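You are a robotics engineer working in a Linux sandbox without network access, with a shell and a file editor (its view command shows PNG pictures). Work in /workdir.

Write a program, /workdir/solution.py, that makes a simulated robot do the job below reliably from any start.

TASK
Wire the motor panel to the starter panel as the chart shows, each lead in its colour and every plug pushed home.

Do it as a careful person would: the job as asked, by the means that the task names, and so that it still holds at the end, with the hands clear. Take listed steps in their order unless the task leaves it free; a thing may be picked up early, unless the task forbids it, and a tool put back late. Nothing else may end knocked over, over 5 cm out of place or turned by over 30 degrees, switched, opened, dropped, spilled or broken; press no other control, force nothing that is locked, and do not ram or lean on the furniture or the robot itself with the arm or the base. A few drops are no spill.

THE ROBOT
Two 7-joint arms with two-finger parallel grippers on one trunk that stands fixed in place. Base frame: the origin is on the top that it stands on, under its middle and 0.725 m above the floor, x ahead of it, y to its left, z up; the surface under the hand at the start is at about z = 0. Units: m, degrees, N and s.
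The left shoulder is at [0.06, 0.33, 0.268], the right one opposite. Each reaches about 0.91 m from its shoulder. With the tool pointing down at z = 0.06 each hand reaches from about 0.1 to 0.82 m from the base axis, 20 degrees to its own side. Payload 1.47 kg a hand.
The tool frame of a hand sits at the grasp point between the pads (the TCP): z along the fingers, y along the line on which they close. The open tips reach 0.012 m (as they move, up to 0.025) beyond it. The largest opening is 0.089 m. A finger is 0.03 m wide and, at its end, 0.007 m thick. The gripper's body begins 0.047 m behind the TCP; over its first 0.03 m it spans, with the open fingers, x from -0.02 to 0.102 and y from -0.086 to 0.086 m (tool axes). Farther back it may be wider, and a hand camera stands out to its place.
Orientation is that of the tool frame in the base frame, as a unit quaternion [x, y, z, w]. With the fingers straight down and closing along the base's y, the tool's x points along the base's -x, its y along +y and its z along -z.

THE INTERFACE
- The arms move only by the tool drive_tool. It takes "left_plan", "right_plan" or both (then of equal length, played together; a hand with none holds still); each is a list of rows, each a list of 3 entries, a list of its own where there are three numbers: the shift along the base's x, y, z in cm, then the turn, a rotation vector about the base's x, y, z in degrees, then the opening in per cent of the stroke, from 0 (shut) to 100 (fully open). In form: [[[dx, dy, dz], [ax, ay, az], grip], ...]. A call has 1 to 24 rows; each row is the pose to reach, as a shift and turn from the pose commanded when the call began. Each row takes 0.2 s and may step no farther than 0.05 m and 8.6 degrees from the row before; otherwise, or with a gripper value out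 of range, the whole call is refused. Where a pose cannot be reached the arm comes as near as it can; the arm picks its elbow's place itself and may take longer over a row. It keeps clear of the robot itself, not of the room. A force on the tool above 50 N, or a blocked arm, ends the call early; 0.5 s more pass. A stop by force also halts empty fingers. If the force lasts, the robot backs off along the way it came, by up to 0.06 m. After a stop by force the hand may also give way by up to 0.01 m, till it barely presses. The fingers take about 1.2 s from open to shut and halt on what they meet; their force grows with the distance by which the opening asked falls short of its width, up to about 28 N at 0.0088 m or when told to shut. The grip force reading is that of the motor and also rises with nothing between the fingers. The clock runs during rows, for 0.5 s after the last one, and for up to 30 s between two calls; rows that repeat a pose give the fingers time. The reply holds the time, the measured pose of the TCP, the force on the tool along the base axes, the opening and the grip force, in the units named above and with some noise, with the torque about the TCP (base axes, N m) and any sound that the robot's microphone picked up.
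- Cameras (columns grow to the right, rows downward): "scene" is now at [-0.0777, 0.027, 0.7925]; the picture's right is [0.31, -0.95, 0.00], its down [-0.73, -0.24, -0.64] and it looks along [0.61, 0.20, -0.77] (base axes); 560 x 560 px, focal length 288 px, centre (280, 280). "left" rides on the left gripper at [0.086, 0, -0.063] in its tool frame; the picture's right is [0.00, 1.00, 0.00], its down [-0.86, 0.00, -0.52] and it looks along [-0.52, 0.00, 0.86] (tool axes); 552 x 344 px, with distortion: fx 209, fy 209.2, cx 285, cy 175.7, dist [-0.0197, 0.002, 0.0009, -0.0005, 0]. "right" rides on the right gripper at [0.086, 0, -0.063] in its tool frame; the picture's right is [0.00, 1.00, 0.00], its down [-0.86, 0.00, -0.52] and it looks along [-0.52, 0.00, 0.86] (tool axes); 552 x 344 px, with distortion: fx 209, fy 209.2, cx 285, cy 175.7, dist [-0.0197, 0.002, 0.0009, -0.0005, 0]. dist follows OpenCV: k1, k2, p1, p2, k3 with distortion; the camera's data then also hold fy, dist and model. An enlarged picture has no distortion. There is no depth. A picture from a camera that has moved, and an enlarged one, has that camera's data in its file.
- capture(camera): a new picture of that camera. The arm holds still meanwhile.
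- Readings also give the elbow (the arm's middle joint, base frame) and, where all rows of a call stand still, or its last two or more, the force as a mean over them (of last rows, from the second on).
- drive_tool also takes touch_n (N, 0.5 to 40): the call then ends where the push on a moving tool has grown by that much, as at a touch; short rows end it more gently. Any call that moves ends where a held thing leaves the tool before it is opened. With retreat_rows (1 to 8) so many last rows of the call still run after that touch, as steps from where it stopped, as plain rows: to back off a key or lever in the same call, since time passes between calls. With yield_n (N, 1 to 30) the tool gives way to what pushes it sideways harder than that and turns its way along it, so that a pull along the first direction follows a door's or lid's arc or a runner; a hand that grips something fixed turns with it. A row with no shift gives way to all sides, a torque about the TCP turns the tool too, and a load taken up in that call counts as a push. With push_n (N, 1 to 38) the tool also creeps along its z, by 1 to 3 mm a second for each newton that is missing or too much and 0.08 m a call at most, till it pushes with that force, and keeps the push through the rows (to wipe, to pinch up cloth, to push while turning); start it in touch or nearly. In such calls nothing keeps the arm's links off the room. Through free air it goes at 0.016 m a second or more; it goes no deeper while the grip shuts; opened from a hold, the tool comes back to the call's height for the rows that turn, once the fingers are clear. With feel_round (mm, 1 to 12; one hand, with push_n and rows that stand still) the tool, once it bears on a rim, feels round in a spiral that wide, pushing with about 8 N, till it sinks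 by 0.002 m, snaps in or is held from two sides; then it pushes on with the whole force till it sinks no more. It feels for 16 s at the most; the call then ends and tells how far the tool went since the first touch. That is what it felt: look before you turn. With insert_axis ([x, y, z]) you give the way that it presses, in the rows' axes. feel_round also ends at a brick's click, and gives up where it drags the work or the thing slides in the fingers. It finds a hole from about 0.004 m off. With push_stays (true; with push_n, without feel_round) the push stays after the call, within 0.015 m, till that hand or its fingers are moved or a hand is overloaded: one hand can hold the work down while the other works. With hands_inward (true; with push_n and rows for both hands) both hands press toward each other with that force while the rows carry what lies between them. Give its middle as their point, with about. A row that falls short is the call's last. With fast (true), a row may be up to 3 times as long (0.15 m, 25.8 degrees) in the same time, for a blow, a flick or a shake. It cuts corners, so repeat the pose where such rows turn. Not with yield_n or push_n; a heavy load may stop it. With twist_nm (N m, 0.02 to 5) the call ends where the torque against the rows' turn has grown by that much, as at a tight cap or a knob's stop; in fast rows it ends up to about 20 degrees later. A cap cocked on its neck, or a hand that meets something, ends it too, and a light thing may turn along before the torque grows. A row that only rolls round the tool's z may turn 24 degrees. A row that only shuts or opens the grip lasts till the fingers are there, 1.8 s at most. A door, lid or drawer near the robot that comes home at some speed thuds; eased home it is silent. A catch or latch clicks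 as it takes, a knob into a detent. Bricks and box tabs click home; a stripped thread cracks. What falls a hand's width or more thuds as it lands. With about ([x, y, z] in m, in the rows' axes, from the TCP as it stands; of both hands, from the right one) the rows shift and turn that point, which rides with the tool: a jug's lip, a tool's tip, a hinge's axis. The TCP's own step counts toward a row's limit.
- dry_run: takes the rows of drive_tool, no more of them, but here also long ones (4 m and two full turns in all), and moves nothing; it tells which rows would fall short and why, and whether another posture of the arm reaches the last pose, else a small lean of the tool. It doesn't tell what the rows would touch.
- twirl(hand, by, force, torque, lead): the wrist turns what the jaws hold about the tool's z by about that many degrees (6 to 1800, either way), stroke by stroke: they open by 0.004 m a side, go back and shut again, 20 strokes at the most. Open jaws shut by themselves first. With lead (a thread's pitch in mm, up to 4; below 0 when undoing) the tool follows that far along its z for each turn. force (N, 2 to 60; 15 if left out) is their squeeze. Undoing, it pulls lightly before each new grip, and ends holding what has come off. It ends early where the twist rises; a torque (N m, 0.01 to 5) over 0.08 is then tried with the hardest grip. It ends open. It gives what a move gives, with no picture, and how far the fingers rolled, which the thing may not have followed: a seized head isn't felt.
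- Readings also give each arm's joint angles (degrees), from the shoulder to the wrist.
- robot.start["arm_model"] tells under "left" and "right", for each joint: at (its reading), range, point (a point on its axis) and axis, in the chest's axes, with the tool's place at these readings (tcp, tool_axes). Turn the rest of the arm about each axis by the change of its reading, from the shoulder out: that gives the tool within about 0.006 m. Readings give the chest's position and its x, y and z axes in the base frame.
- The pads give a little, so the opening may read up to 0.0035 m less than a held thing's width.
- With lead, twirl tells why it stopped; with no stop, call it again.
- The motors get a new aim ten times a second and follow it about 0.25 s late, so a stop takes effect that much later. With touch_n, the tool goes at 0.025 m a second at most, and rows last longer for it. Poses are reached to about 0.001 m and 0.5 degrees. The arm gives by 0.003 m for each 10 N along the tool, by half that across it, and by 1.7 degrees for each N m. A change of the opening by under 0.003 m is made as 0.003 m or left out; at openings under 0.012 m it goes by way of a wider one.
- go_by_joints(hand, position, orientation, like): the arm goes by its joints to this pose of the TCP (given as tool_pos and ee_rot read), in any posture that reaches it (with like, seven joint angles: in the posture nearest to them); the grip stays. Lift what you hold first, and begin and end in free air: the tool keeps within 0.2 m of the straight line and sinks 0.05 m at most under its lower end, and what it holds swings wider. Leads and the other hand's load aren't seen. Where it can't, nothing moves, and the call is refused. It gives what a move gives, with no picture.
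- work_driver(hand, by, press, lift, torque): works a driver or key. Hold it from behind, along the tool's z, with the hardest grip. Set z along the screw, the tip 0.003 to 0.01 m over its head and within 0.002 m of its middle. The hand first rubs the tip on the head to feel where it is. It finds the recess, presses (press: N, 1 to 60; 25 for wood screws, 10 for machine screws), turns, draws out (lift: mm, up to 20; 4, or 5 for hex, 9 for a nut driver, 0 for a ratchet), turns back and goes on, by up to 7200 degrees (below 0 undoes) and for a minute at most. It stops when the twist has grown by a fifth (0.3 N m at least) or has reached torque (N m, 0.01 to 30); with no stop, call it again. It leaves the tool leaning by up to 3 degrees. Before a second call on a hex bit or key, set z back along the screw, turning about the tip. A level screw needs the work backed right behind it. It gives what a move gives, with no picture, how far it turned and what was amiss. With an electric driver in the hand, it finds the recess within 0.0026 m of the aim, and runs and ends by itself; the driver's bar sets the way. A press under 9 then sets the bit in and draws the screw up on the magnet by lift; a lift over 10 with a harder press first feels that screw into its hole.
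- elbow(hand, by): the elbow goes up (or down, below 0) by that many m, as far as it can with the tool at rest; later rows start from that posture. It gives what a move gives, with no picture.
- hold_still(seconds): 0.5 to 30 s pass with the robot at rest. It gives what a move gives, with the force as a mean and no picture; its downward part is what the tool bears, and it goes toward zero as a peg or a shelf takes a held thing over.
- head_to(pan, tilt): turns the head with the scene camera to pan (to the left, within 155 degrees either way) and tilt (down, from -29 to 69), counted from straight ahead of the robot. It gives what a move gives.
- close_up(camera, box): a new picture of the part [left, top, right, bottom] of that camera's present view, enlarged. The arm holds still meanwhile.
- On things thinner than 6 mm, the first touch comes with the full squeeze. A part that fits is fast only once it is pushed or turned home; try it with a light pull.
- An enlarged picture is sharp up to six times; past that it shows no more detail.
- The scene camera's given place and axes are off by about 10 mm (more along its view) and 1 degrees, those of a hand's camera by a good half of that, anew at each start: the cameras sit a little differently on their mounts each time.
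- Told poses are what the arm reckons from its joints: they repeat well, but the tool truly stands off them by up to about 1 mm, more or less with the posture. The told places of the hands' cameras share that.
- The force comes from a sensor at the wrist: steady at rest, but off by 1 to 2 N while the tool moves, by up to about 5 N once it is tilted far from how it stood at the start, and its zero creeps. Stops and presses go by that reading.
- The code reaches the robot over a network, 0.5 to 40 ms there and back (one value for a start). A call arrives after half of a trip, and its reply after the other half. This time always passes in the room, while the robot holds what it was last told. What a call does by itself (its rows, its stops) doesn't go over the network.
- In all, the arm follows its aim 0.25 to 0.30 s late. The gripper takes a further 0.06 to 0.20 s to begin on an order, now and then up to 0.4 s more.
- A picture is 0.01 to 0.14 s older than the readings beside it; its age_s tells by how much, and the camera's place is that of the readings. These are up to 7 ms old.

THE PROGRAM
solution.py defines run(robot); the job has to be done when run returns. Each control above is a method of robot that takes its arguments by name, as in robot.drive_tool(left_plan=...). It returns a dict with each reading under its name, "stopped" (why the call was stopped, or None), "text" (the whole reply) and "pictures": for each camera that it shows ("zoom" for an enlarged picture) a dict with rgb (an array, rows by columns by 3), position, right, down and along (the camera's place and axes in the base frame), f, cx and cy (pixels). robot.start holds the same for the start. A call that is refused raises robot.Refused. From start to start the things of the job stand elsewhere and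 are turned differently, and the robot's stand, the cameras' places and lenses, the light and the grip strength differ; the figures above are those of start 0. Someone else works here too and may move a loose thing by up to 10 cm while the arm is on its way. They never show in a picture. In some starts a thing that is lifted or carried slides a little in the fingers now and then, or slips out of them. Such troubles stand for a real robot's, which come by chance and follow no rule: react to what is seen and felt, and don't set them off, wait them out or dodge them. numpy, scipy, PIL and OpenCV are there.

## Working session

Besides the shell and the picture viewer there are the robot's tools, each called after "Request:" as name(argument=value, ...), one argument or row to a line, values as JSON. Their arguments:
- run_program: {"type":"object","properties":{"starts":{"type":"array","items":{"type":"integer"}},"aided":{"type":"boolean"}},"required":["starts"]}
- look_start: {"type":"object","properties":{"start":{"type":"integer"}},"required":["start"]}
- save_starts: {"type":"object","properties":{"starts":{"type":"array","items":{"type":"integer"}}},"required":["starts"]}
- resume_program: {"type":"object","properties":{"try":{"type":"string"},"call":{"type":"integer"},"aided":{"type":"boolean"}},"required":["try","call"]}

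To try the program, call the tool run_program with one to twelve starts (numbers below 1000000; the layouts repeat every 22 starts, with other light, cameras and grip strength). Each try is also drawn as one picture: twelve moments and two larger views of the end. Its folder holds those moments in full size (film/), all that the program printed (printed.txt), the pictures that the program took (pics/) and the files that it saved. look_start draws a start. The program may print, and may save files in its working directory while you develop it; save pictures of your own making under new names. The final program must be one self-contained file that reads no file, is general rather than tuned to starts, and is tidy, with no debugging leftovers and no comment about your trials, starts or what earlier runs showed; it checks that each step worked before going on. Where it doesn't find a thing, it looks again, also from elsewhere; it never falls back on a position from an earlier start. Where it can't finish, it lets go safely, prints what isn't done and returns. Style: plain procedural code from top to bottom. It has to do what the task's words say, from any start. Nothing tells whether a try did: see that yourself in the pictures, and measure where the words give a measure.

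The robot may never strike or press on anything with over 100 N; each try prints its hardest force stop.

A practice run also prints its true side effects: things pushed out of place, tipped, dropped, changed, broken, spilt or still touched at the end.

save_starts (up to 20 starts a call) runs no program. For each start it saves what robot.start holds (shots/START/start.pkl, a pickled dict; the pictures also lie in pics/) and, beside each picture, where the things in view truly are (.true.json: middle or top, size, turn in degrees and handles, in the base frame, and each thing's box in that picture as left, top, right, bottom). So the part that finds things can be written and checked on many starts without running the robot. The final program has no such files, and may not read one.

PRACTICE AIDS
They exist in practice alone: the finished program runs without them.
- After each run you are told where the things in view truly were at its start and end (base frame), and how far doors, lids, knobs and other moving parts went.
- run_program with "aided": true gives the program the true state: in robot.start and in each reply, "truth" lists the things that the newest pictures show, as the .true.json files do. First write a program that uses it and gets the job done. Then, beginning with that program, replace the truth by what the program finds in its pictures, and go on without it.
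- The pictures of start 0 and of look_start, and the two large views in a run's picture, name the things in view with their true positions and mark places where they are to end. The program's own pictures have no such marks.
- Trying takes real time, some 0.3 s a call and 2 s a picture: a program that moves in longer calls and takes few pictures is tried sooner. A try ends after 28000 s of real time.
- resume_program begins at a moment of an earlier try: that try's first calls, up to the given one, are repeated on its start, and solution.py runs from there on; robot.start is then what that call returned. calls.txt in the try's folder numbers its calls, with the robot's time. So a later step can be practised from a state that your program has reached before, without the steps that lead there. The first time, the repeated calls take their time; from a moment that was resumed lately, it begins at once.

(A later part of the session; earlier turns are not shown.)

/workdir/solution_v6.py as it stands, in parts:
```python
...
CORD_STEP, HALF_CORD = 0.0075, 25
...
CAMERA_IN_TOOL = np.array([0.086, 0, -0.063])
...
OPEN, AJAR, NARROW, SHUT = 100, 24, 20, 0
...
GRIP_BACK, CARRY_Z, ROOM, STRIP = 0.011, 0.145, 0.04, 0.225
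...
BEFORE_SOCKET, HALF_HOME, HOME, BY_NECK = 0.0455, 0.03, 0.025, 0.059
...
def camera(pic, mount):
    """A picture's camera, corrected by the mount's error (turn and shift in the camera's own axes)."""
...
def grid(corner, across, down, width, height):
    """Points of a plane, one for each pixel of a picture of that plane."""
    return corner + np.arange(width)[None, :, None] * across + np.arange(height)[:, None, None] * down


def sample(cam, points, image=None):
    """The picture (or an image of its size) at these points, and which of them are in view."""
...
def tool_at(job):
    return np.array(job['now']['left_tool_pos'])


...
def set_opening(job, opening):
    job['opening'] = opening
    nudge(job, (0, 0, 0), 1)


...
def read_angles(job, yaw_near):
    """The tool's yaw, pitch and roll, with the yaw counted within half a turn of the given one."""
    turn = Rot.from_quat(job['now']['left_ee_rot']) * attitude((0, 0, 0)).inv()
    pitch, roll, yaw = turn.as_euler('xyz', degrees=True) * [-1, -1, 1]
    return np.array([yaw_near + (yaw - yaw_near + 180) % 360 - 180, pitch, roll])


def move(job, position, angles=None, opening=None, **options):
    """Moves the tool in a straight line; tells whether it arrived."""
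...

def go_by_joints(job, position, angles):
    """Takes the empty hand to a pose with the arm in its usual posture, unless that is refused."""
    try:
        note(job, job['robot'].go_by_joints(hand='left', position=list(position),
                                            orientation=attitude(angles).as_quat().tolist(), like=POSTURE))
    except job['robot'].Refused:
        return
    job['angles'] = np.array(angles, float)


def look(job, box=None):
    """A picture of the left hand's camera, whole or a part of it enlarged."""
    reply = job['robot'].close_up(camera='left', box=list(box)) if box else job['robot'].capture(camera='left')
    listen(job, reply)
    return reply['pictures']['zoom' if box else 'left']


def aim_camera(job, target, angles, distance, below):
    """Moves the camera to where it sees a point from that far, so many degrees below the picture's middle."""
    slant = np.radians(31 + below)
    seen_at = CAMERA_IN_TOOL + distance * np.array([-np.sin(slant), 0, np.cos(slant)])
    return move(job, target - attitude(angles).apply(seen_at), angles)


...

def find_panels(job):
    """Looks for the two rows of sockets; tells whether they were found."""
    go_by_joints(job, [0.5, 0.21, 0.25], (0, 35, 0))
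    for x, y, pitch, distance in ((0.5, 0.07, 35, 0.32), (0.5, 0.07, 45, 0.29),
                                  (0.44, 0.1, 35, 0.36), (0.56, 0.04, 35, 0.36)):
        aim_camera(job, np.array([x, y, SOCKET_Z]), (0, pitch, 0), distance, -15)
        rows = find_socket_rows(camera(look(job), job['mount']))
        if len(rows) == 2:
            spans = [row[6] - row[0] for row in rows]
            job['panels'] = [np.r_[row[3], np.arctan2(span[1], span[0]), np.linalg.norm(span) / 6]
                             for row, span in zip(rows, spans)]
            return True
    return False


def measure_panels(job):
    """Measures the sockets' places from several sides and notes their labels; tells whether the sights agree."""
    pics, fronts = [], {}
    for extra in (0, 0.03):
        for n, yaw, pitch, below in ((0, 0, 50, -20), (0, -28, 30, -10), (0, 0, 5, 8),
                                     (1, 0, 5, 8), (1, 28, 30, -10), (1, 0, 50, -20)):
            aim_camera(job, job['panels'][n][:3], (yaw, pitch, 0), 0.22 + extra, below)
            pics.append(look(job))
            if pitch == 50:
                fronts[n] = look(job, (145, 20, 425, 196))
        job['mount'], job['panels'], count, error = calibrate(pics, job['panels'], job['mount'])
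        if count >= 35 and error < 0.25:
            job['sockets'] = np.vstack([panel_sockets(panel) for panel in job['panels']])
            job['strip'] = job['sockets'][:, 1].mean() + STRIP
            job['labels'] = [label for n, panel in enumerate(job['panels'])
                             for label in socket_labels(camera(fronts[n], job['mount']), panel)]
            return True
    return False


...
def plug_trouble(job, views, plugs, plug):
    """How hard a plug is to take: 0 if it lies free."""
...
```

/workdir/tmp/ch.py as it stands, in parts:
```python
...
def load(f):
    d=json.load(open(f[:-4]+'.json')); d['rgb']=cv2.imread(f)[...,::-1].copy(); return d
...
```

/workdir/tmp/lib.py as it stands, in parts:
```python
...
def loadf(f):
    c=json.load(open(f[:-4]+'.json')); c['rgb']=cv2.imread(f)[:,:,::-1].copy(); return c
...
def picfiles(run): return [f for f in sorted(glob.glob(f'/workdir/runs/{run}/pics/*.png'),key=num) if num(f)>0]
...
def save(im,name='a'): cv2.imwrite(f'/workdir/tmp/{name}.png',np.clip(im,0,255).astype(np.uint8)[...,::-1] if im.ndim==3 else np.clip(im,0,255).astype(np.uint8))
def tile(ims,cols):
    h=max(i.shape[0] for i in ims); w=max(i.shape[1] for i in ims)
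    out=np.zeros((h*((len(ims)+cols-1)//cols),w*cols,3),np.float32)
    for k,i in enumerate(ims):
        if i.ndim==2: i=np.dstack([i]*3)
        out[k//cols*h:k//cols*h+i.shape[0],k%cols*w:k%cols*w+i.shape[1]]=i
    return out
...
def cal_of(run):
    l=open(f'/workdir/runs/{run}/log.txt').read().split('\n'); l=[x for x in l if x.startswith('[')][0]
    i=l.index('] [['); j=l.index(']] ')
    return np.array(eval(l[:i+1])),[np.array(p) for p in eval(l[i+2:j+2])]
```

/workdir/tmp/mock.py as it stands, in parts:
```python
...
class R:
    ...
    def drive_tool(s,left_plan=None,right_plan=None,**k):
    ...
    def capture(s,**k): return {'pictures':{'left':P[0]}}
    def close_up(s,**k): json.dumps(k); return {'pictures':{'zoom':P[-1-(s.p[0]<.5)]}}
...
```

View /workdir/tmp/a.png

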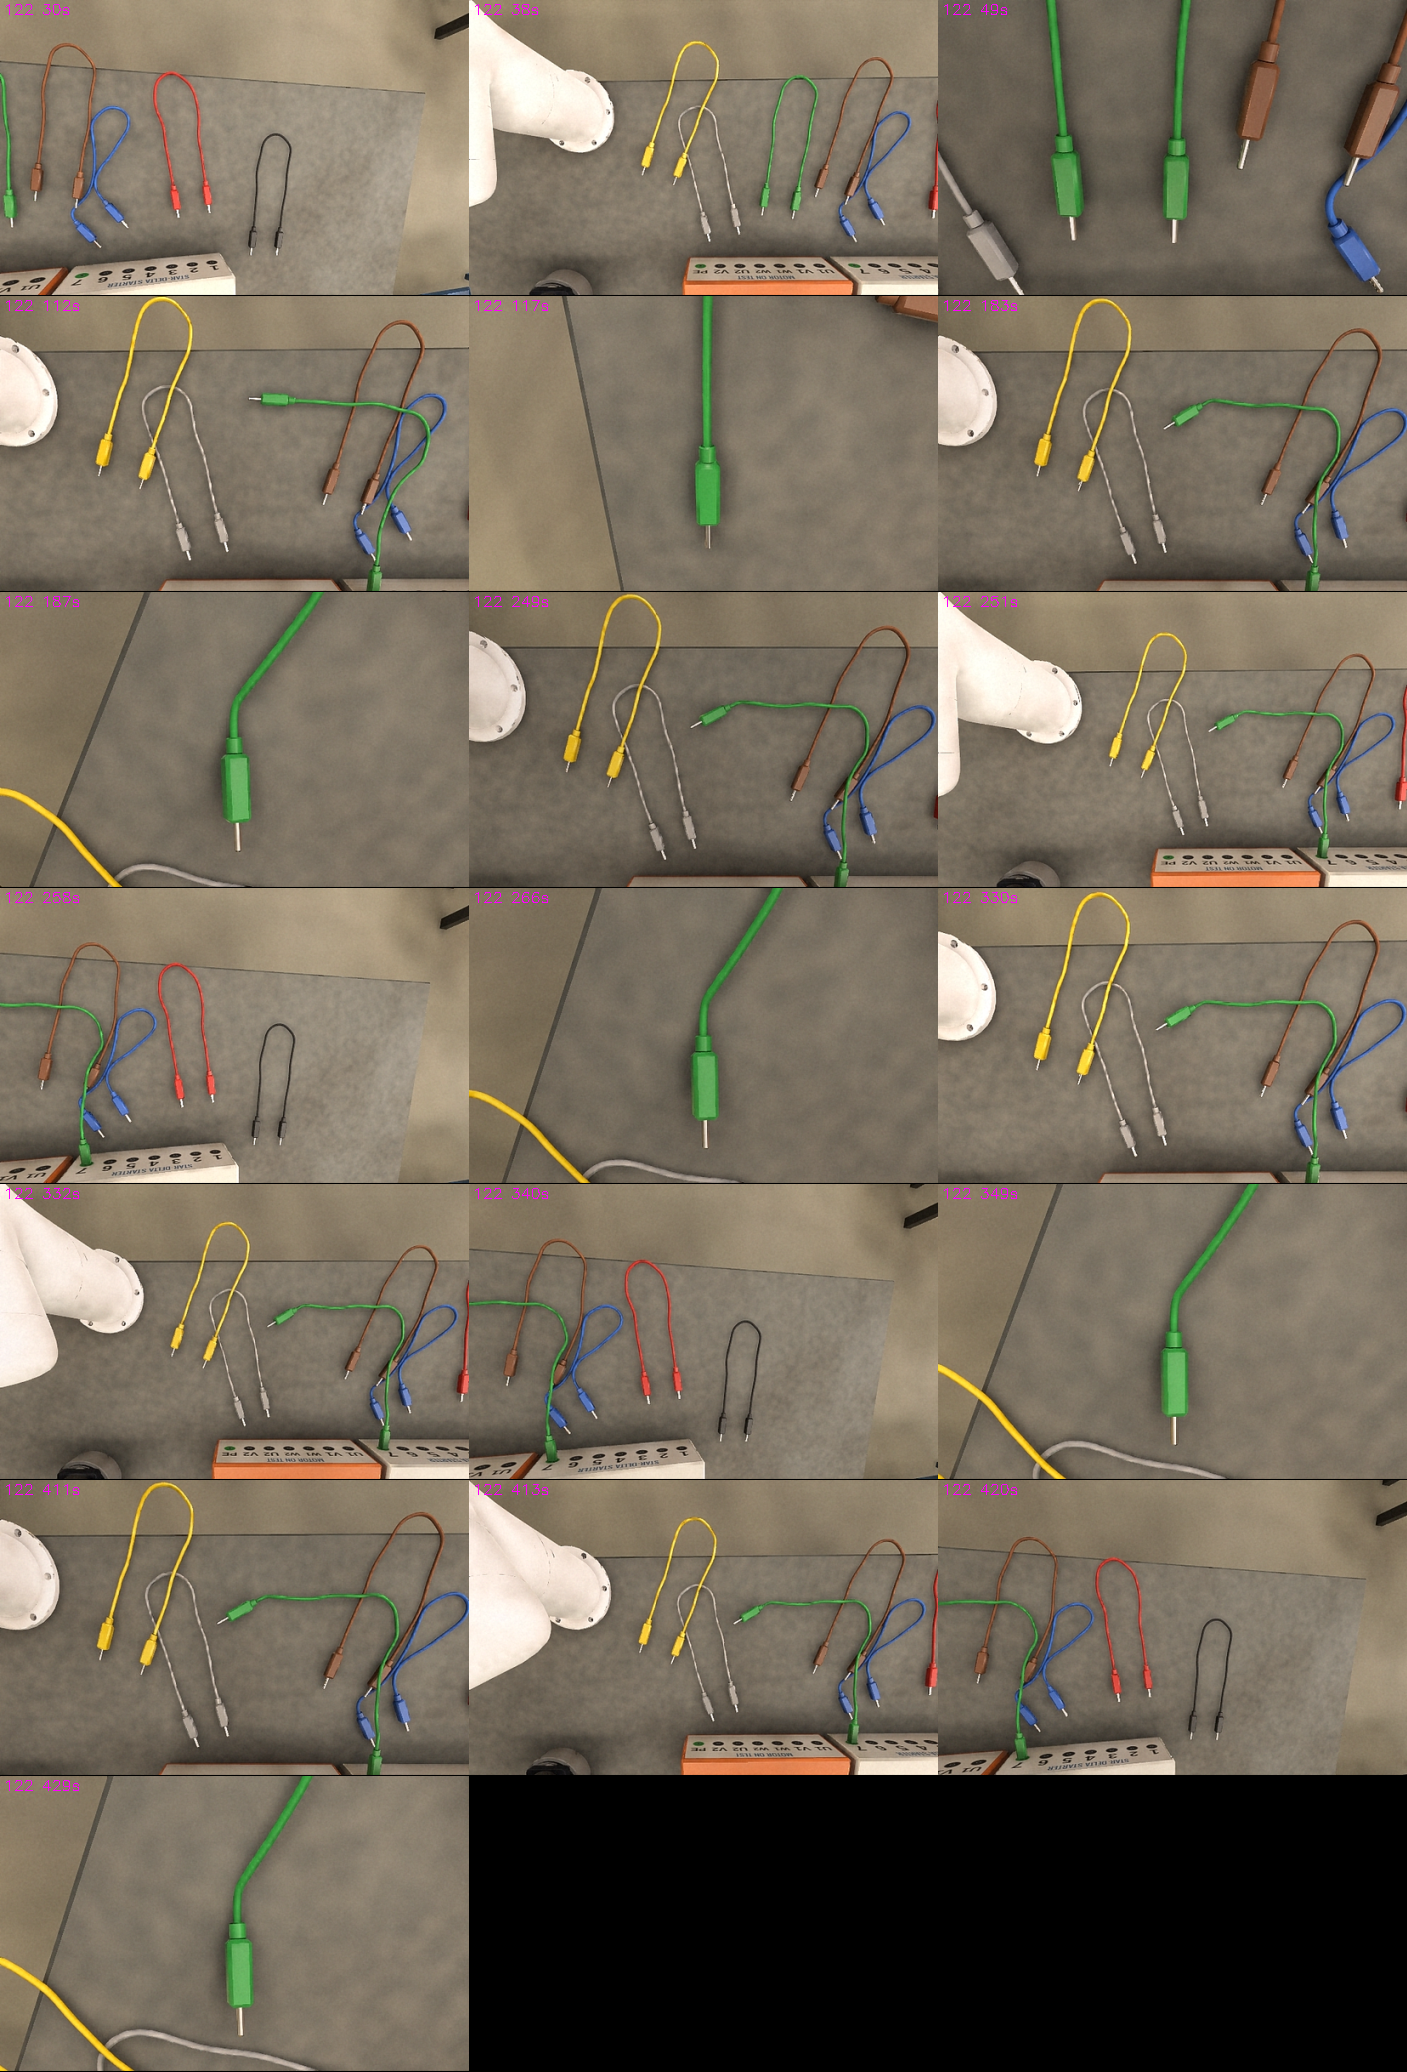

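```bash
cd /workdir; cat > solution.py <<'EOF'
def show(r):
    print(r['clock'], r['left_tool_pos'], r['left_ee_rot'], r['left_contact_force'], r['left_torque'], r['left_gripper_width'], r['left_joint angles'], r['stopped'], {k: v for k, v in r.items() if 'went' in k or k == 'heard'})
def run(robot):
    show(robot.start)
    robot.close_up(camera='left', box=[205, 215, 365, 315]); robot.capture(camera='left')
    robot.close_up(camera='scene', box=[290, 230, 400, 340])
    show(robot.drive_tool(left_plan=[[[0, 0, 0], [0, 0, 0], 0]] * 3, push_n=12, insert_axis=[0, -1, 0], feel_round=4))
    robot.close_up(camera='left', box=[205, 215, 365, 315]); robot.capture(camera='left')
    robot.close_up(camera='scene', box=[290, 230, 400, 340])
EOF
```

```text
(no output)
```

Request:
resume_program(
  try="027_start122",
  call=63,
)

```text
start 122: the program ran to its end; ended at 147 s after 7 calls; force stops 0; side effects: sd green b is still touched; picture: runs/028_start122/film.png
truly, at the start (base frame, m): brown test lead middle [0.533, 0.325, 0.003]; brown plug middle [0.531, 0.202, 0.006], turned 166.0 degrees; brown plug middle [0.476, 0.216, 0.006], turned 166.0 degrees; black test lead middle [0.863, 0.21, 0.003]; black plug middle [0.878, 0.088, 0.006], turned 174.0 degrees; black plug middle [0.823, 0.094, 0.006], turned 174.0 degrees; grey test lead middle [0.274, 0.258, 0.003]; grey plug middle [0.33, 0.148, 0.006], turned -166.0 degrees; grey plug middle [0.275, 0.135, 0.006], turned -166.0 degrees; red test lead middle [0.696, 0.299, 0.003]; red plug middle [0.737, 0.183, 0.006], turned -174.0 degrees; red plug middle [0.681, 0.177, 0.006], turned -174.0 degrees; yellow test lead middle [0.247, 0.357, 0.003]; yellow plug middle [0.23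, 0.237, 0.007], turned 157.0 degrees; yellow plug middle [0.175, 0.255, 0.006], turned 159.0 degrees; blue test lead middle [0.567, 0.248, 0.003]
truly, at the end (base frame, m): brown test lead middle [0.533, 0.325, 0.003]; brown plug middle [0.531, 0.202, 0.006], turned 166.0 degrees; brown plug middle [0.476, 0.216, 0.006], turned 166.0 degrees; black test lead middle [0.863, 0.21, 0.003]; black plug middle [0.878, 0.088, 0.006], turned 174.0 degrees; grey test lead middle [0.275, 0.258, 0.003]; grey plug middle [0.33, 0.148, 0.006], turned -166.0 degrees; grey plug middle [0.279, 0.135, 0.006], turned -164.0 degrees; red test lead middle [0.696, 0.299, 0.003]; red plug middle [0.737, 0.183, 0.006], turned -174.0 degrees; red plug middle [0.681, 0.177, 0.006], turned -174.0 degrees; yellow test lead middle [0.247, 0.357, 0.003]; yellow plug middle [0.23, 0.237, 0.007], turned 157.0 degrees; yellow plug middle [0.175, 0.255, 0.006], turned 159.0 degrees; blue test lead middle [0.567, 0.248, 0.003]; blue plug middle [0.582, 0.16, 0.006], turned -146.0 degrees
129.4 [0.2666, 0.1195, 0.0714] [0.708, 0.706, 0.001, -0.003] [0.2, -0.1, 0.4] [0.03, 0.02, 0.0] 0.0125 [22.2, -17.6, 26.1, 163.0, 13.4, 33.9, 125.9] None {}
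147.2 [0.2664, 0.1071, 0.0667] [0.707, 0.707, 0.002, -0.005] [-1.8, 5.4, -0.1] [0.08, 0.01, -0.04] 0.0125 [21.2, -14.6, 28.6, 161.3, 12.4, 32.8, 128.5] None {'the left tool went since the first touch': [0.0002, -0.0029, -0.0037]}
```

```bash
cd /workdir; cp solution_v6.py solution.py; cd tmp; python - <<'EOF'
import glob, cv2, numpy as np
fs = sorted(glob.glob('/workdir/runs/028_start122/pics/*.png'))[-6:]; print(fs)
ims = []
for f in fs:
    im = cv2.imread(f); k = min(348/im.shape[0], 552/im.shape[1]); im = cv2.resize(im, None, fx=k, fy=k); c = np.zeros((348,552,3), np.uint8); c[:im.shape[0], :im.shape[1]] = im; ims.append(c)
cv2.imwrite('a.png', np.vstack([np.hstack(ims[:3]), np.hstack(ims[3:])]))
EOF
```

```text
['/workdir/runs/028_start122/pics/081_zoom.png', '/workdir/runs/028_start122/pics/082_left.png', '/workdir/runs/028_start122/pics/083_zoom.png', '/workdir/runs/028_start122/pics/086_zoom.png', '/workdir/runs/028_start122/pics/087_left.png', '/workdir/runs/028_start122/pics/088_zoom.png']
```

View /workdir/tmp/a.png

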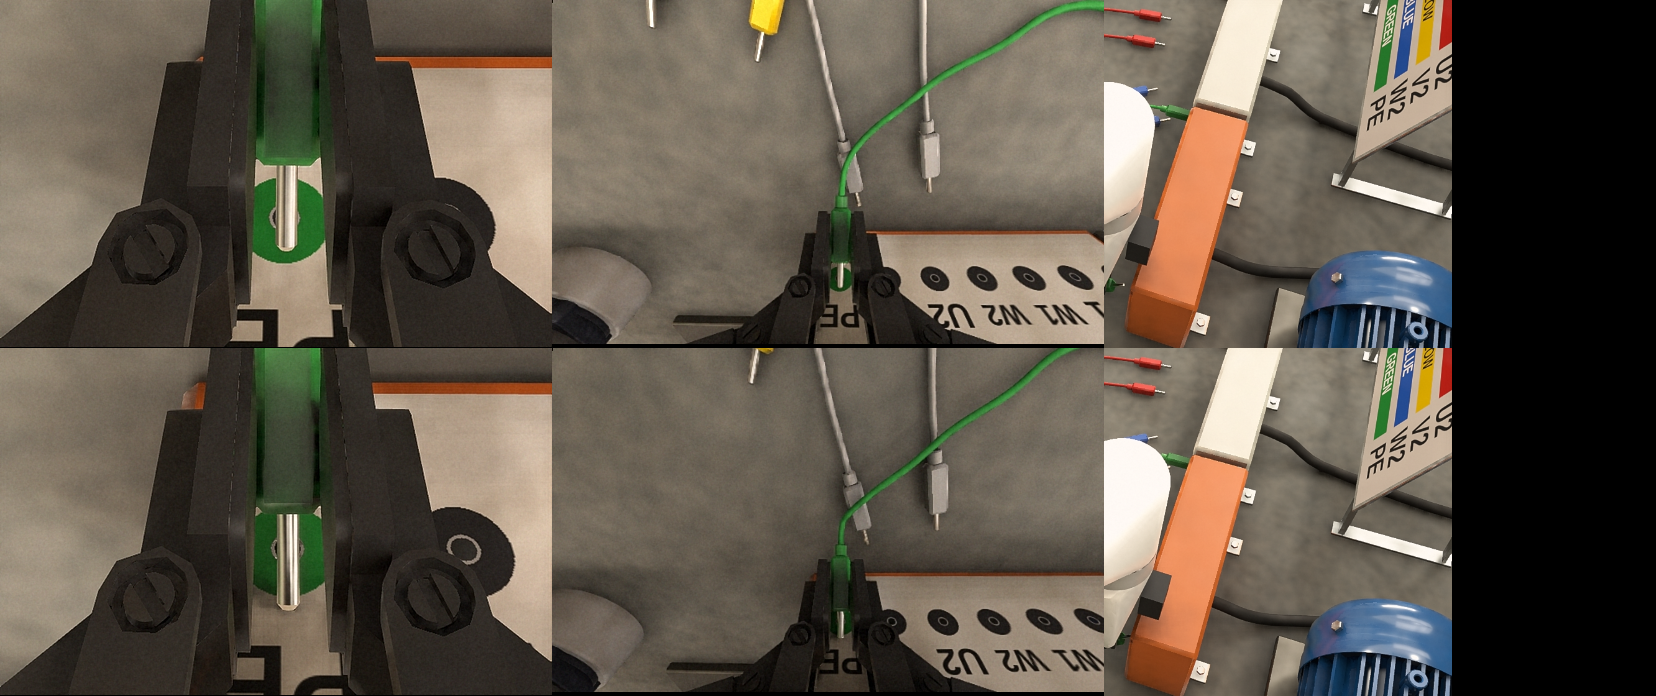

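```bash
cd /workdir/tmp; cat ih.py; echo ------; cat ih2.py; cat ../runs/028_start122/pics/081_zoom.json; sed -n 55,80p ../runs/026_start28/log.txt | cut -c1-260
```

```text
import sys,re,glob,pickle
from lib import *
from vt import listing
def inserts(run):
    L=open(f'/workdir/runs/{run}/log.txt').read().split('\n'); t=0; ev=[]; step=None
    for l in L:
        m=re.match(r'\s+([\d.]+) \[([^\]]*)\]',l)
        if m: t=float(m[1])
        if l.startswith('STEP'): step=l; ev.append((t,'STEP',l))
        if l.startswith('! no hole'): ev.append((t,'NH',''))
        if l.startswith('! by neck'): ev.append((t,'K',''))
        if 'snap' in l: ev.append((t,'S',''))
        if l.startswith('   stereo'): ev.append((t,'st',l.split()[1]))
    out=[]
    for t,f in listing(run):
        j=json.load(open(f[:-3]+'json'))
        if 'zoom' in f and 700<j['f']<760 and j['position'][2]<0.16:
            st=[e for e in ev if e[1]=='STEP' and e[0]<=t][-1]
            nx=[e for e in ev if e[0]>t and e[1] in('NH','K','S')]
            prior=[e for e in ev if st[0]<=e[0]<=t and e[1] in('NH','K')]
            ste=[e[2] for e in ev if st[0]<=e[0]<=t and e[1]=='st']
            col=re.search(r"'(brown|black|grey|red|yellow|blue|green)'",st[2])[1]
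            out.append(dict(run=run,t=t,f=f,colour=col,res=nx[0][1] if nx else '?',again=bool(prior),kind='un' if 'unplug' in st[2] else 'first' if 'landing' in st[2] else 'second',stereo=ste[0] if ste else ''))
    return out
if __name__=='__main__':
    D=[c for r in sorted(glob.glob('/workdir/runs/'+sys.argv[1])) for c in inserts(r.split('/')[-1])]
    pickle.dump(D,open('ih.pkl','wb')); print(len(D))
------
import pickle,sys
from lib import *
D=pickle.load(open('ih.pkl','rb'))
sel=[(n,d) for n,d in enumerate(D) if eval(sys.argv[1])][int(sys.argv[2]):int(sys.argv[3])]
ims=[]
for n,d in sel:
    a=loadf(d['f'])['rgb'][:300,231:321].astype(np.float32); a=np.ascontiguousarray(255*(a/255)**0.7)
    for k,s in enumerate(['%d'%n,d['run'][1:3]+'/'+d['run'][9:],d['res']+'*'*d['again']+' '+d['kind'][:2],d['stereo']]): cv2.putText(a,s,(2,250+14*k),0,0.42,(255,0,255),1)
    ims.append(a)
print(len(sel)); save(tile(ims,17))
{"position": [0.2671, 0.2053, 0.1347], "right": [1.0, -0.0009, -0.0008], "down": [-0.0003, -0.8584, 0.5129], "along": [-0.0012, -0.5129, -0.8584], "f": 714.0, "cx": 275.6, "cy": -133.8, "age_s": 0.13}       99.1 [0.3502, 0.1799, 0.2755] [ -0. -16.  -0.] F [-0.4, 0.1, 0.6] w 0.0886  J [8, -25, 24, 131, -4, 80, 120]
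survey 1 
      green [0.338 0.267] yaw -78 s0.94/1.00 t0.0
   plan [(0.0, 'GREEN'), (6, 'UN')]
STEP {'plug': ('green', array([0.338, 0.267]), -78), 'socket': 0}
       103.3 [0.3297, 0.2641, 0.1454] [-78.  -0.  -0.] F [-0.4, -0.2, 0.4] w 0.0216  J [22, -34, -9, 161, -6, 52, 31]
   near [(array([0.337 , 0.2675]), -78.5, 0.96, array([0., 0.], dtype=float32))]
       104.4 [0.3479, 0.2704, 0.0992] [-79.   0.  -0.] F [-0.4, -0.4, 0.2] w 0.0216  J [22, -22, -11, 162, -6, 40, 28]
       105.4 [0.348, 0.2701, 0.0521] [-78.  -0.  -0.] F [-0.2, 0.0, 0.5] w 0.0216  J [22, -12, -12, 164, -6, 28, 28]
       106.9 [0.3477, 0.2693, 0.0268] [-78.  -0.   0.] F [-0.3, -0.5, 0.4] w 0.0216  J [23, -6, -12, 165, -3, 21, 26]
       108.0 [0.3478, 0.2695, 0.0276] [-78.  -0.   0.] F [-0.3, -0.4, 0.4] w 0.0122  J [23, -6, -12, 165, -3, 21, 26]
       109.1 [0.3475, 0.2692, 0.1437] [-79.   0.  -0.] F [-0.6, -0.2, -0.5] w 0.0122  J [23, -29, -11, 158, -7, 51, 28]
       111.8 [0.2667, 0.1362, 0.1459] [ 0. -0.  0.] F [-0.1, 0.3, -0.2] w 0.0122  J [20, -34, 24, 160, 16, 54, 120]
       112.8 [0.2658, 0.1265, 0.0916] [-0.  0. -0.] F [0.4, 0.1, 0.2] w 0.0122  J [19, -24, 28, 163, 18, 40, 122]
       114.1 [0.2658, 0.1209, 0.0715] [-0.  0. -0.] F [-0.4, -0.3, 0.1] w 0.0122  J [18, -19, 30, 163, 17, 34, 123]
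       117.5 [0.2658, 0.1032, 0.0715] [ 0. -1.  0.] F [-0.4, 0.5, -0.1] w 0.0122 ['the left tool went since the first touch: [-0.0002, -0.0069, 0.0005]', 'stopped in row 3 (left hand): it sank and bears again, or is held from two sides; the commanded pose is n
       118.2 [0.2659, 0.1036, 0.071] [ 0. -0. -0.] F [0.3, 0.4, -0.7] w 0.0122  J [18, -16, 33, 161, 16, 34, 126]
       119.8 [0.266, 0.1032, 0.0711] [ 0. -0. -0.] F [-0.7, 8.5, 3.3] w 0.0122  J [18, -16, 33, 161, 16, 34, 127]
       121.3 [0.2657, 0.0986, 0.0715] [ 0. -1. -0.] F [4.4, 10.7, -0.9] w 0.0122 ['heard: snap'] J [17, -15, 34, 160, 14, 34, 128]
       122.2 [0.2662, 0.0987, 0.0709] [-0.  0. -0.] F [-5.7, 1.0, 3.9] w 0.0122  J [18, -15, 33, 160, 16, 34, 126]
       123.1 [0.2659, 0.0987, 0.071] [ 0. -0. -0.] F [-0.2, -1.1, -2.6] w 0.0122  J [18, -15, 33, 160, 15, 34, 127]
       124.2 [0.2671, 0.0996, 0.0723] [ 0. -0. -0.] F [-0.5, 0.0, 0.1] w 0.0216  J [18, -15, 33, 160, 15, 34, 127]
       125.8 [0.266, 0.0988, 0.0973] [ 0. -0. -0.] F [-0.5, -0.5, 0.1] w 0.0216  J [19, -21, 32, 159, 17, 40, 126]
       126.7 [0.266, 0.0995, 0.1442] [-0.  0.  0.] F [0.1, 0.2, 0.3] w 0.0216  J [20, -29, 29, 156, 17, 51, 124]
       128.8 [0.2765, 0.175, 0.3865] [  0. -16.   0.] F [-0.4, 0.2, 0.3] w 0.0889  J [13, -34, 22, 118, -2, 102, 121]
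       134.7 [0.6864, 0.1757, 0.3899] [  0. -16.  15.] F [-0.4, -0.5, 0.1] w 0.0889  J [12, 34, 19, 48, -31, 93, 116]
```

```bash
cd /workdir/tmp; python ih.py '026_*'; cat > ih3.py <<'EOF'
import pickle, sys
from lib import *
D = pickle.load(open('ih.pkl', 'rb'))
def strip(f, mount, lab):
    # the plane of the plug's top as it should lie, in the tool frame: straighten by the mount so that runs compare
    pic = loadf(f); cam = camera(pic, mount); told = np.array([pic['right'], pic['down'], pic['along']])
    CT = np.array([[0, 1, 0], [-0.8572, 0, -0.515], [-0.515, 0, 0.8572]])
    R = told.T @ CT; tcp = np.array(pic['position']) - R @ CAMERA_IN_TOOL
    pts = grid(np.array([0.0, -0.009, 0.0213]), np.array([0, 0.0002, 0]), np.array([-0.0002, 0, 0]), 90, 290)
    a = sample(cam, tcp + pts @ R.T)[0]; a = np.ascontiguousarray(255 * (a / 255) ** 0.7)
    for x in (0.023, 0.0395): cv2.line(a, (0, int(x / .0002)), (12, int(x / .0002)), (255, 255, 0), 1); cv2.line(a, (78, int(x / .0002)), (90, int(x / .0002)), (255, 255, 0), 1)
    for k, s in enumerate(lab): cv2.putText(a, s, (2, 14 + 14 * k), 0, 0.42, (255, 0, 255), 1)
    return a
def mount_of(run):
    g = {}; exec(open('/workdir/solution_v6.py').read(), g)
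    P = (loadf(f) for f in picfiles(run)); g['look'] = lambda job, box=None: next(P); g['aim_camera'] = g['go_by_joints'] = lambda *a: True
    job = {'mount': np.zeros(6)}; g['find_panels'](job); g['measure_panels'](job); return job['mount']
if __name__ == '__main__':
    m = mount_of('027_start122')
    ims = [strip(f'/workdir/runs/028_start122/pics/{n}_zoom.png', m, ['122', n]) for n in ('081', '086')]
    for d in D:
        if (d['colour'] == 'green' and d['kind'] == 'second') or d['res'] != 'S':
            ims.append(strip(d['f'], cal_of(d['run'])[0], [d['run'][9:], d['res'] + '*' * d['again'], d['kind'][:2]]))
    save(tile(ims, 14))
EOF
python ih3.py
```

```text
188
```

View /workdir/tmp/a.png

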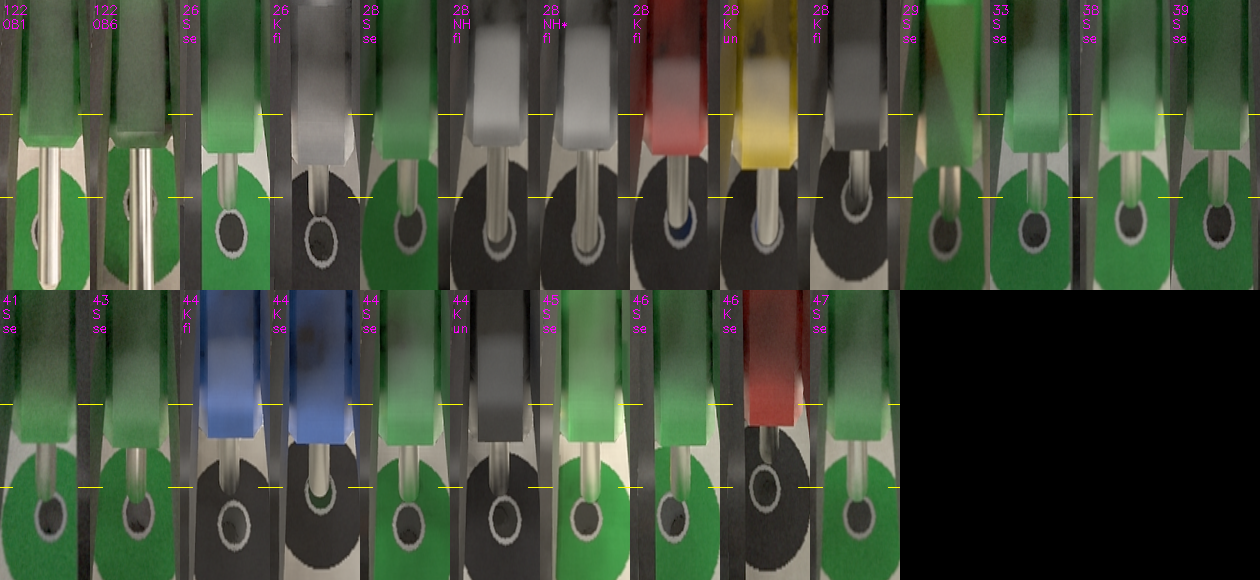

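```bash
cd /workdir; cat > exp_tilt.py <<'EOF'


def show(job, what):
    r = job['now']
    print(what, r['left_tool_pos'], r['left_contact_force'], r['left_torque'], r['left_gripper_width'], r['left_gripper_force'], r['stopped'])
    look(job, (205, 215, 365, 315))


def run(robot):
    job = {'robot': robot, 'now': robot.start, 'opening': AJAR, 'sounds': set()}
    job['angles'] = read_angles(job, -90)
    show(job, 'down')
    set_opening(job, SHUT); show(job, 'shut')
    p = tool_at(job)
    for z in (0.035, 0.06, 0.1, CARRY_Z):
        move(job, np.r_[p[:2], z]); show(job, 'lift')
    q, a = np.array([0.2666, 0.1362, CARRY_Z]), job['angles'].copy()
    for s in (0.33, 0.66, 1):
        move(job, np.r_[p[:2], CARRY_Z] * (1 - s) + q * s, a * (1 - s)); show(job, 'carry')
    move(job, np.array([0.2666, 0.126, 0.0914])); show(job, 'above')
    move(job, np.array([0.2666, 0.120, 0.0714])); show(job, 'before')
EOF
cat solution_v6.py exp_tilt.py > solution.py
```

```text
(no output)
```

Request:
resume_program(
  try="027_start122",
  call=58,
)

```text
start 122: the program ran to its end; ended at 132 s after 21 calls; force stops 0; side effects: sd green b is still touched; picture: runs/029_start122/film.png
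truly, at the start (base frame, m): brown test lead middle [0.533, 0.325, 0.003]; brown plug middle [0.531, 0.202, 0.006], turned 166.0 degrees; brown plug middle [0.476, 0.216, 0.006], turned 166.0 degrees; black test lead middle [0.863, 0.21, 0.003]; black plug middle [0.878, 0.088, 0.006], turned 174.0 degrees; black plug middle [0.823, 0.094, 0.006], turned 174.0 degrees; grey test lead middle [0.274, 0.258, 0.003]; grey plug middle [0.33, 0.148, 0.006], turned -166.0 degrees; grey plug middle [0.275, 0.135, 0.006], turned -166.0 degrees; red test lead middle [0.696, 0.299, 0.003]; red plug middle [0.737, 0.183, 0.006], turned -174.0 degrees; red plug middle [0.681, 0.177, 0.006], turned -174.0 degrees; yellow test lead middle [0.247, 0.357, 0.003]; yellow plug middle [0.23, 0.237, 0.007], turned 157.0 degrees; yellow plug middle [0.175, 0.255, 0.006], turned 159.0 degrees; blue test lead middle [0.567, 0.248, 0.003]
truly, at the end (base frame, m): brown test lead middle [0.533, 0.325, 0.003]; brown plug middle [0.531, 0.202, 0.006], turned 166.0 degrees; brown plug middle [0.476, 0.216, 0.006], turned 166.0 degrees; black test lead middle [0.863, 0.21, 0.003]; black plug middle [0.878, 0.088, 0.006], turned 174.0 degrees; black plug middle [0.823, 0.094, 0.006], turned 174.0 degrees; grey test lead middle [0.274, 0.258, 0.003]; grey plug middle [0.33, 0.148, 0.006], turned -166.0 degrees; grey plug middle [0.275, 0.135, 0.006], turned -166.0 degrees; red test lead middle [0.696, 0.299, 0.003]; red plug middle [0.737, 0.183, 0.006], turned -174.0 degrees; red plug middle [0.681, 0.177, 0.006], turned -174.0 degrees; yellow test lead middle [0.247, 0.357, 0.003]; yellow plug middle [0.23, 0.237, 0.007], turned 157.0 degrees; yellow plug middle [0.175, 0.255, 0.006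], turned 159.0 degrees; blue test lead middle [0.567, 0.248, 0.003]
down [0.4045, 0.3195, 0.0275] [0.1, -0.3, 0.0] [0.04, 0.01, -0.01] 0.0215 0.0 None
shut [0.4045, 0.3195, 0.0275] [0.0, -0.3, 0.2] [0.02, -0.01, 0.0] 0.0125 28.2 None
lift [0.404, 0.3196, 0.0353] [-0.1, -0.2, 0.1] [0.01, -0.01, 0.0] 0.0125 27.9 None
lift [0.4045, 0.3196, 0.0594] [0.1, 0.0, 0.0] [-0.02, 0.03, -0.01] 0.0125 27.5 None
lift [0.4045, 0.32, 0.1004] [0.1, -0.2, 0.0] [0.01, 0.02, 0.0] 0.0125 0.6 None
lift [0.4046, 0.319, 0.1452] [0.2, -0.3, 0.0] [0.03, 0.04, 0.02] 0.0125 27.7 None
carry [0.3595, 0.2591, 0.1445] [-0.1, -0.2, -0.3] [0.02, -0.01, 0.02] 0.0125 27.6 None
carry [0.3134, 0.1986, 0.145] [0.1, -0.2, 0.0] [0.01, -0.01, 0.0] 0.0125 28.3 None
carry [0.2662, 0.1359, 0.145] [-0.1, -0.3, -0.2] [0.02, -0.03, -0.01] 0.0129 27.8 None
above [0.2672, 0.1261, 0.0922] [0.1, 0.2, 0.0] [-0.03, 0.01, -0.01] 0.0125 27.6 None
before [0.2658, 0.1205, 0.0705] [-0.3, -0.2, -0.3] [0.01, -0.05, 0.0] 0.0125 27.5 None
```

```bash
cd /workdir; cp solution_v6.py solution.py; cd tmp; cat > ih4.py <<'EOF'
import sys, os, pickle
from ih3 import *
base = sys.argv[1]
f = f'mount_{base}.pkl'
if not os.path.exists(f): pickle.dump(mount_of(base), open(f, 'wb'))
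m = pickle.load(open(f, 'rb')); ims = []
for run in sys.argv[2:]:
    for f in picfiles(run):
        j = json.load(open(f[:-3] + 'json'))
        if 'zoom' in f and 700 < j['f'] < 760 and j['cy'] < 0: ims.append(strip(f, m, [run[:3], str(num(f))]))
save(tile(ims, 14))
EOF
python ih4.py 027_start122 029_start122
```

```text
(no output)
```

View /workdir/tmp/a.png

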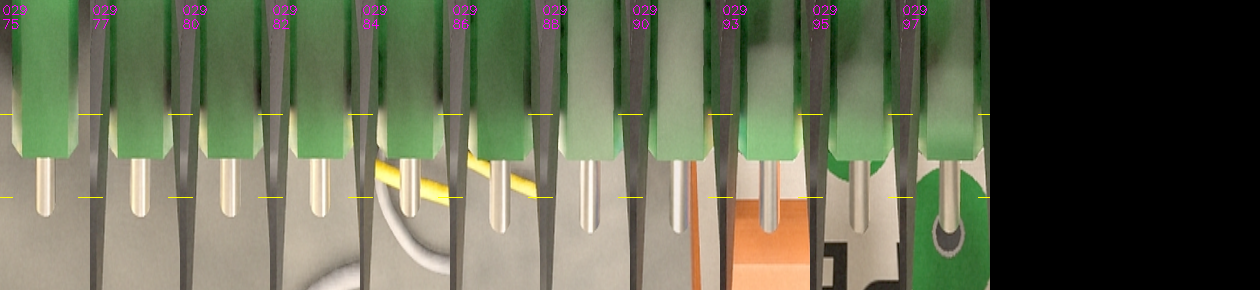

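```bash
cd /workdir; cat > dev_trace.py <<'EOF'


# ---- development wrappers (never in the final file)
import pickle
np.set_printoptions(precision=4, suppress=True, linewidth=170, legacy='1.25')
DEV = eval(open('/workdir/dev.txt').read())
MOST_STEPS = DEV.get('steps', 40)


def log(*a):
    open('log.txt', 'a').write(' '.join(str(x) for x in a) + '\n')


def wrap(name, before=None, after=None):
    inner = globals()[name]

    def outer(*a, **k):
        if before:
            before(*a, **k)
        result = inner(*a, **k)
        if after:
            after(result, *a)
        return result
    globals()[name] = outer


def trace(_, job, r):
    extra = [l[:130] for l in r['text'].split('\n') if not l.startswith(('left_', 'right_', 'chest', 'head pan', 'clock', 'left joints', 'right joints', 'hardest', 'stops so'))]
    log('      ', r['clock'], r['left_tool_pos'], np.round(read_angles(job, job['angles'][0])), 'F', r['left_contact_force'], 'w', r['left_gripper_width'], 'g', r['left_gripper_force'], extra or '', 'J', [round(a) for a in r.get('left_joint angles', [])])


def keep(job):
    pickle.dump({k: v for k, v in job.items() if k not in ('robot', 'now')}, open('job_%07.1f.pkl' % job['now']['clock'], 'wb'))


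def log_step(step, job):
    if step:
        log('STEP', {k: (v['colour'], v['at'][:2].round(3), round(np.degrees(v['yaw']))) if k == 'plug' else v[1][:2] if k == 'pose' else v[-1][:2].round(3) if k == 'path' else round(np.degrees(v[-1])) if k == 'turns' else v[:2].round(3) if isinstance(v, np.ndarray) else v for k, v in step.items() if (k != 'colour' or 'plug' not in step)})


def log_survey(result, job, *_):
    views, plugs = result
    log('survey', len(views), *('\n      %s %s yaw %.0f s%.2f/%.2f t%.1f' % (p['colour'], p['at'][:2].round(3), np.degrees(p['yaw']), p['score'], p['shows'][:HALF_CORD].mean(), plug_trouble(job, views, plugs, p)) for p in plugs))


wrap('note', after=trace)
wrap('next_step', keep, log_step)
wrap('survey', after=log_survey)
wrap('calibrate', after=lambda r, *a: log(r[0].tolist(), [p.tolist() for p in r[1]], r[2], r[3]))
wrap('wire', after=lambda r, *a: r.startswith('home') or log('!', r))
wrap('drag', after=lambda r, *a: r.startswith('dragged') or log('!', r))
wrap('pull_aside', lambda *a: log('! aside'))
wrap('pull_out', lambda *a: log('! pull out'))
wrap('check_socket', lambda job, socket: log('! check', socket))
wrap('go_by_joints', lambda *a: log('! posture'))
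wrap('grip_at_socket', lambda job, socket, out: out == BY_NECK and log('! by neck'))
wrap('find_hole', after=lambda r, *a: r or log('! no hole'))
if DEV.get('inhand'):
    wrap('nudge', lambda job, *a, **k: 'feel_round' in k and look(job, (205, 215, 365, 315)))
if DEV.get('job'):
    park_right_hand = lambda robot: None
    measure_panels = read_wiring = lambda job: True

    def find_panels(job):
        job.update(pickle.load(open(DEV['job'], 'rb')))
        log(job['mount'].tolist(), [p.tolist() for p in job['panels']], 0, 0)
        return True
EOF
printf '#!/bin/bash\ncd /workdir; cat src/p*.py dev_trace.py $1 > solution.py; wc -l solution.py\n' > dev.sh; chmod +x dev.sh
cat > tmp/mkjob.py <<'EOF'
import sys, pickle
from lib import loadf, picfiles
import numpy as np
def base_job(run):
    g = {}; exec(open('/workdir/solution_v6.py').read(), g)
    P = (loadf(f) for f in picfiles(run)); g['look'] = lambda job, box=None: next(P); g['aim_camera'] = g['go_by_joints'] = lambda *a: True
    job = {'mount': np.zeros(6)}; g['find_panels'](job); g['measure_panels'](job); g['read_wiring'](job); return job
job = base_job(sys.argv[1]); job.update(eval(sys.argv[3])); pickle.dump(job, open(sys.argv[2], 'wb'))
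EOF
cd tmp; python mkjob.py 027_start122 /workdir/tmp/j122.pkl "{'seated': {7}, 'opening': 24, 'angles': np.array([-90.,0,0]), 'lands at': {'green': np.array([-0.02,0.037,0])}}"; cd ..; echo "{'steps': 4, 'inhand': 1, 'job': '/workdir/tmp/j122.pkl'}" > dev.txt; ./dev.sh
```

```text
1303 solution.py
```

Request:
resume_program(
  try="027_start122",
  call=74,
)

```text
start 122: the program ran to its end; ended at 495 s after 113 calls; force stops 0; side effects: none; picture: runs/030_start122/film.png
truly, at the start (base frame, m): brown test lead middle [0.533, 0.325, 0.003]; brown plug middle [0.531, 0.202, 0.006], turned 166.0 degrees; brown plug middle [0.476, 0.216, 0.006], turned 166.0 degrees; black test lead middle [0.863, 0.21, 0.003]; black plug middle [0.878, 0.088, 0.006], turned 174.0 degrees; black plug middle [0.823, 0.094, 0.006], turned 174.0 degrees; grey test lead middle [0.274, 0.258, 0.003]; grey plug middle [0.33, 0.148, 0.006], turned -166.0 degrees; grey plug middle [0.275, 0.135, 0.006], turned -166.0 degrees; red test lead middle [0.696, 0.299, 0.003]; red plug middle [0.737, 0.183, 0.006], turned -174.0 degrees; red plug middle [0.681, 0.177, 0.006], turned -174.0 degrees; yellow test lead middle [0.247, 0.357, 0.003]; yellow plug middle [0.23, 0.237, 0.007], turned 157.0 degrees; yellow plug middle [0.175, 0.255, 0.006], turned 159.0 degrees; blue test lead middle [0.567, 0.248, 0.003]
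truly, at the end (base frame, m): brown test lead middle [0.553, 0.32, 0.003]; brown plug middle [0.541, 0.202, 0.006], turned 150.0 degrees; brown plug middle [0.478, 0.216, 0.006], turned 161.0 degrees; black test lead middle [0.863, 0.21, 0.003]; black plug middle [0.878, 0.088, 0.006], turned 174.0 degrees; grey test lead middle [0.276, 0.254, 0.003]; grey plug middle [0.33, 0.147, 0.006], turned -166.0 degrees; grey plug middle [0.284, 0.13, 0.006], turned -162.0 degrees; red test lead middle [0.696, 0.299, 0.003]; red plug middle [0.737, 0.183, 0.006], turned -174.0 degrees; red plug middle [0.681, 0.177, 0.006], turned -174.0 degrees; yellow plug middle [0.23, 0.234, 0.006], turned 157.0 degrees; yellow plug middle [0.175, 0.255, 0.006], turned 159.0 degrees; blue test lead middle [0.586, 0.24, 0.003]; blue plug middle [0.583, 0.154, 0.006], turned -156.0 degrees; blue plug middle [0.536, 0.129, 0.006], turned -152.0 degrees
green: plug did not go in
green: plug did not go in
green: plug did not go in
green: plug did not go in
Not wired: brown, black, grey, red, yellow, blue, green.
```

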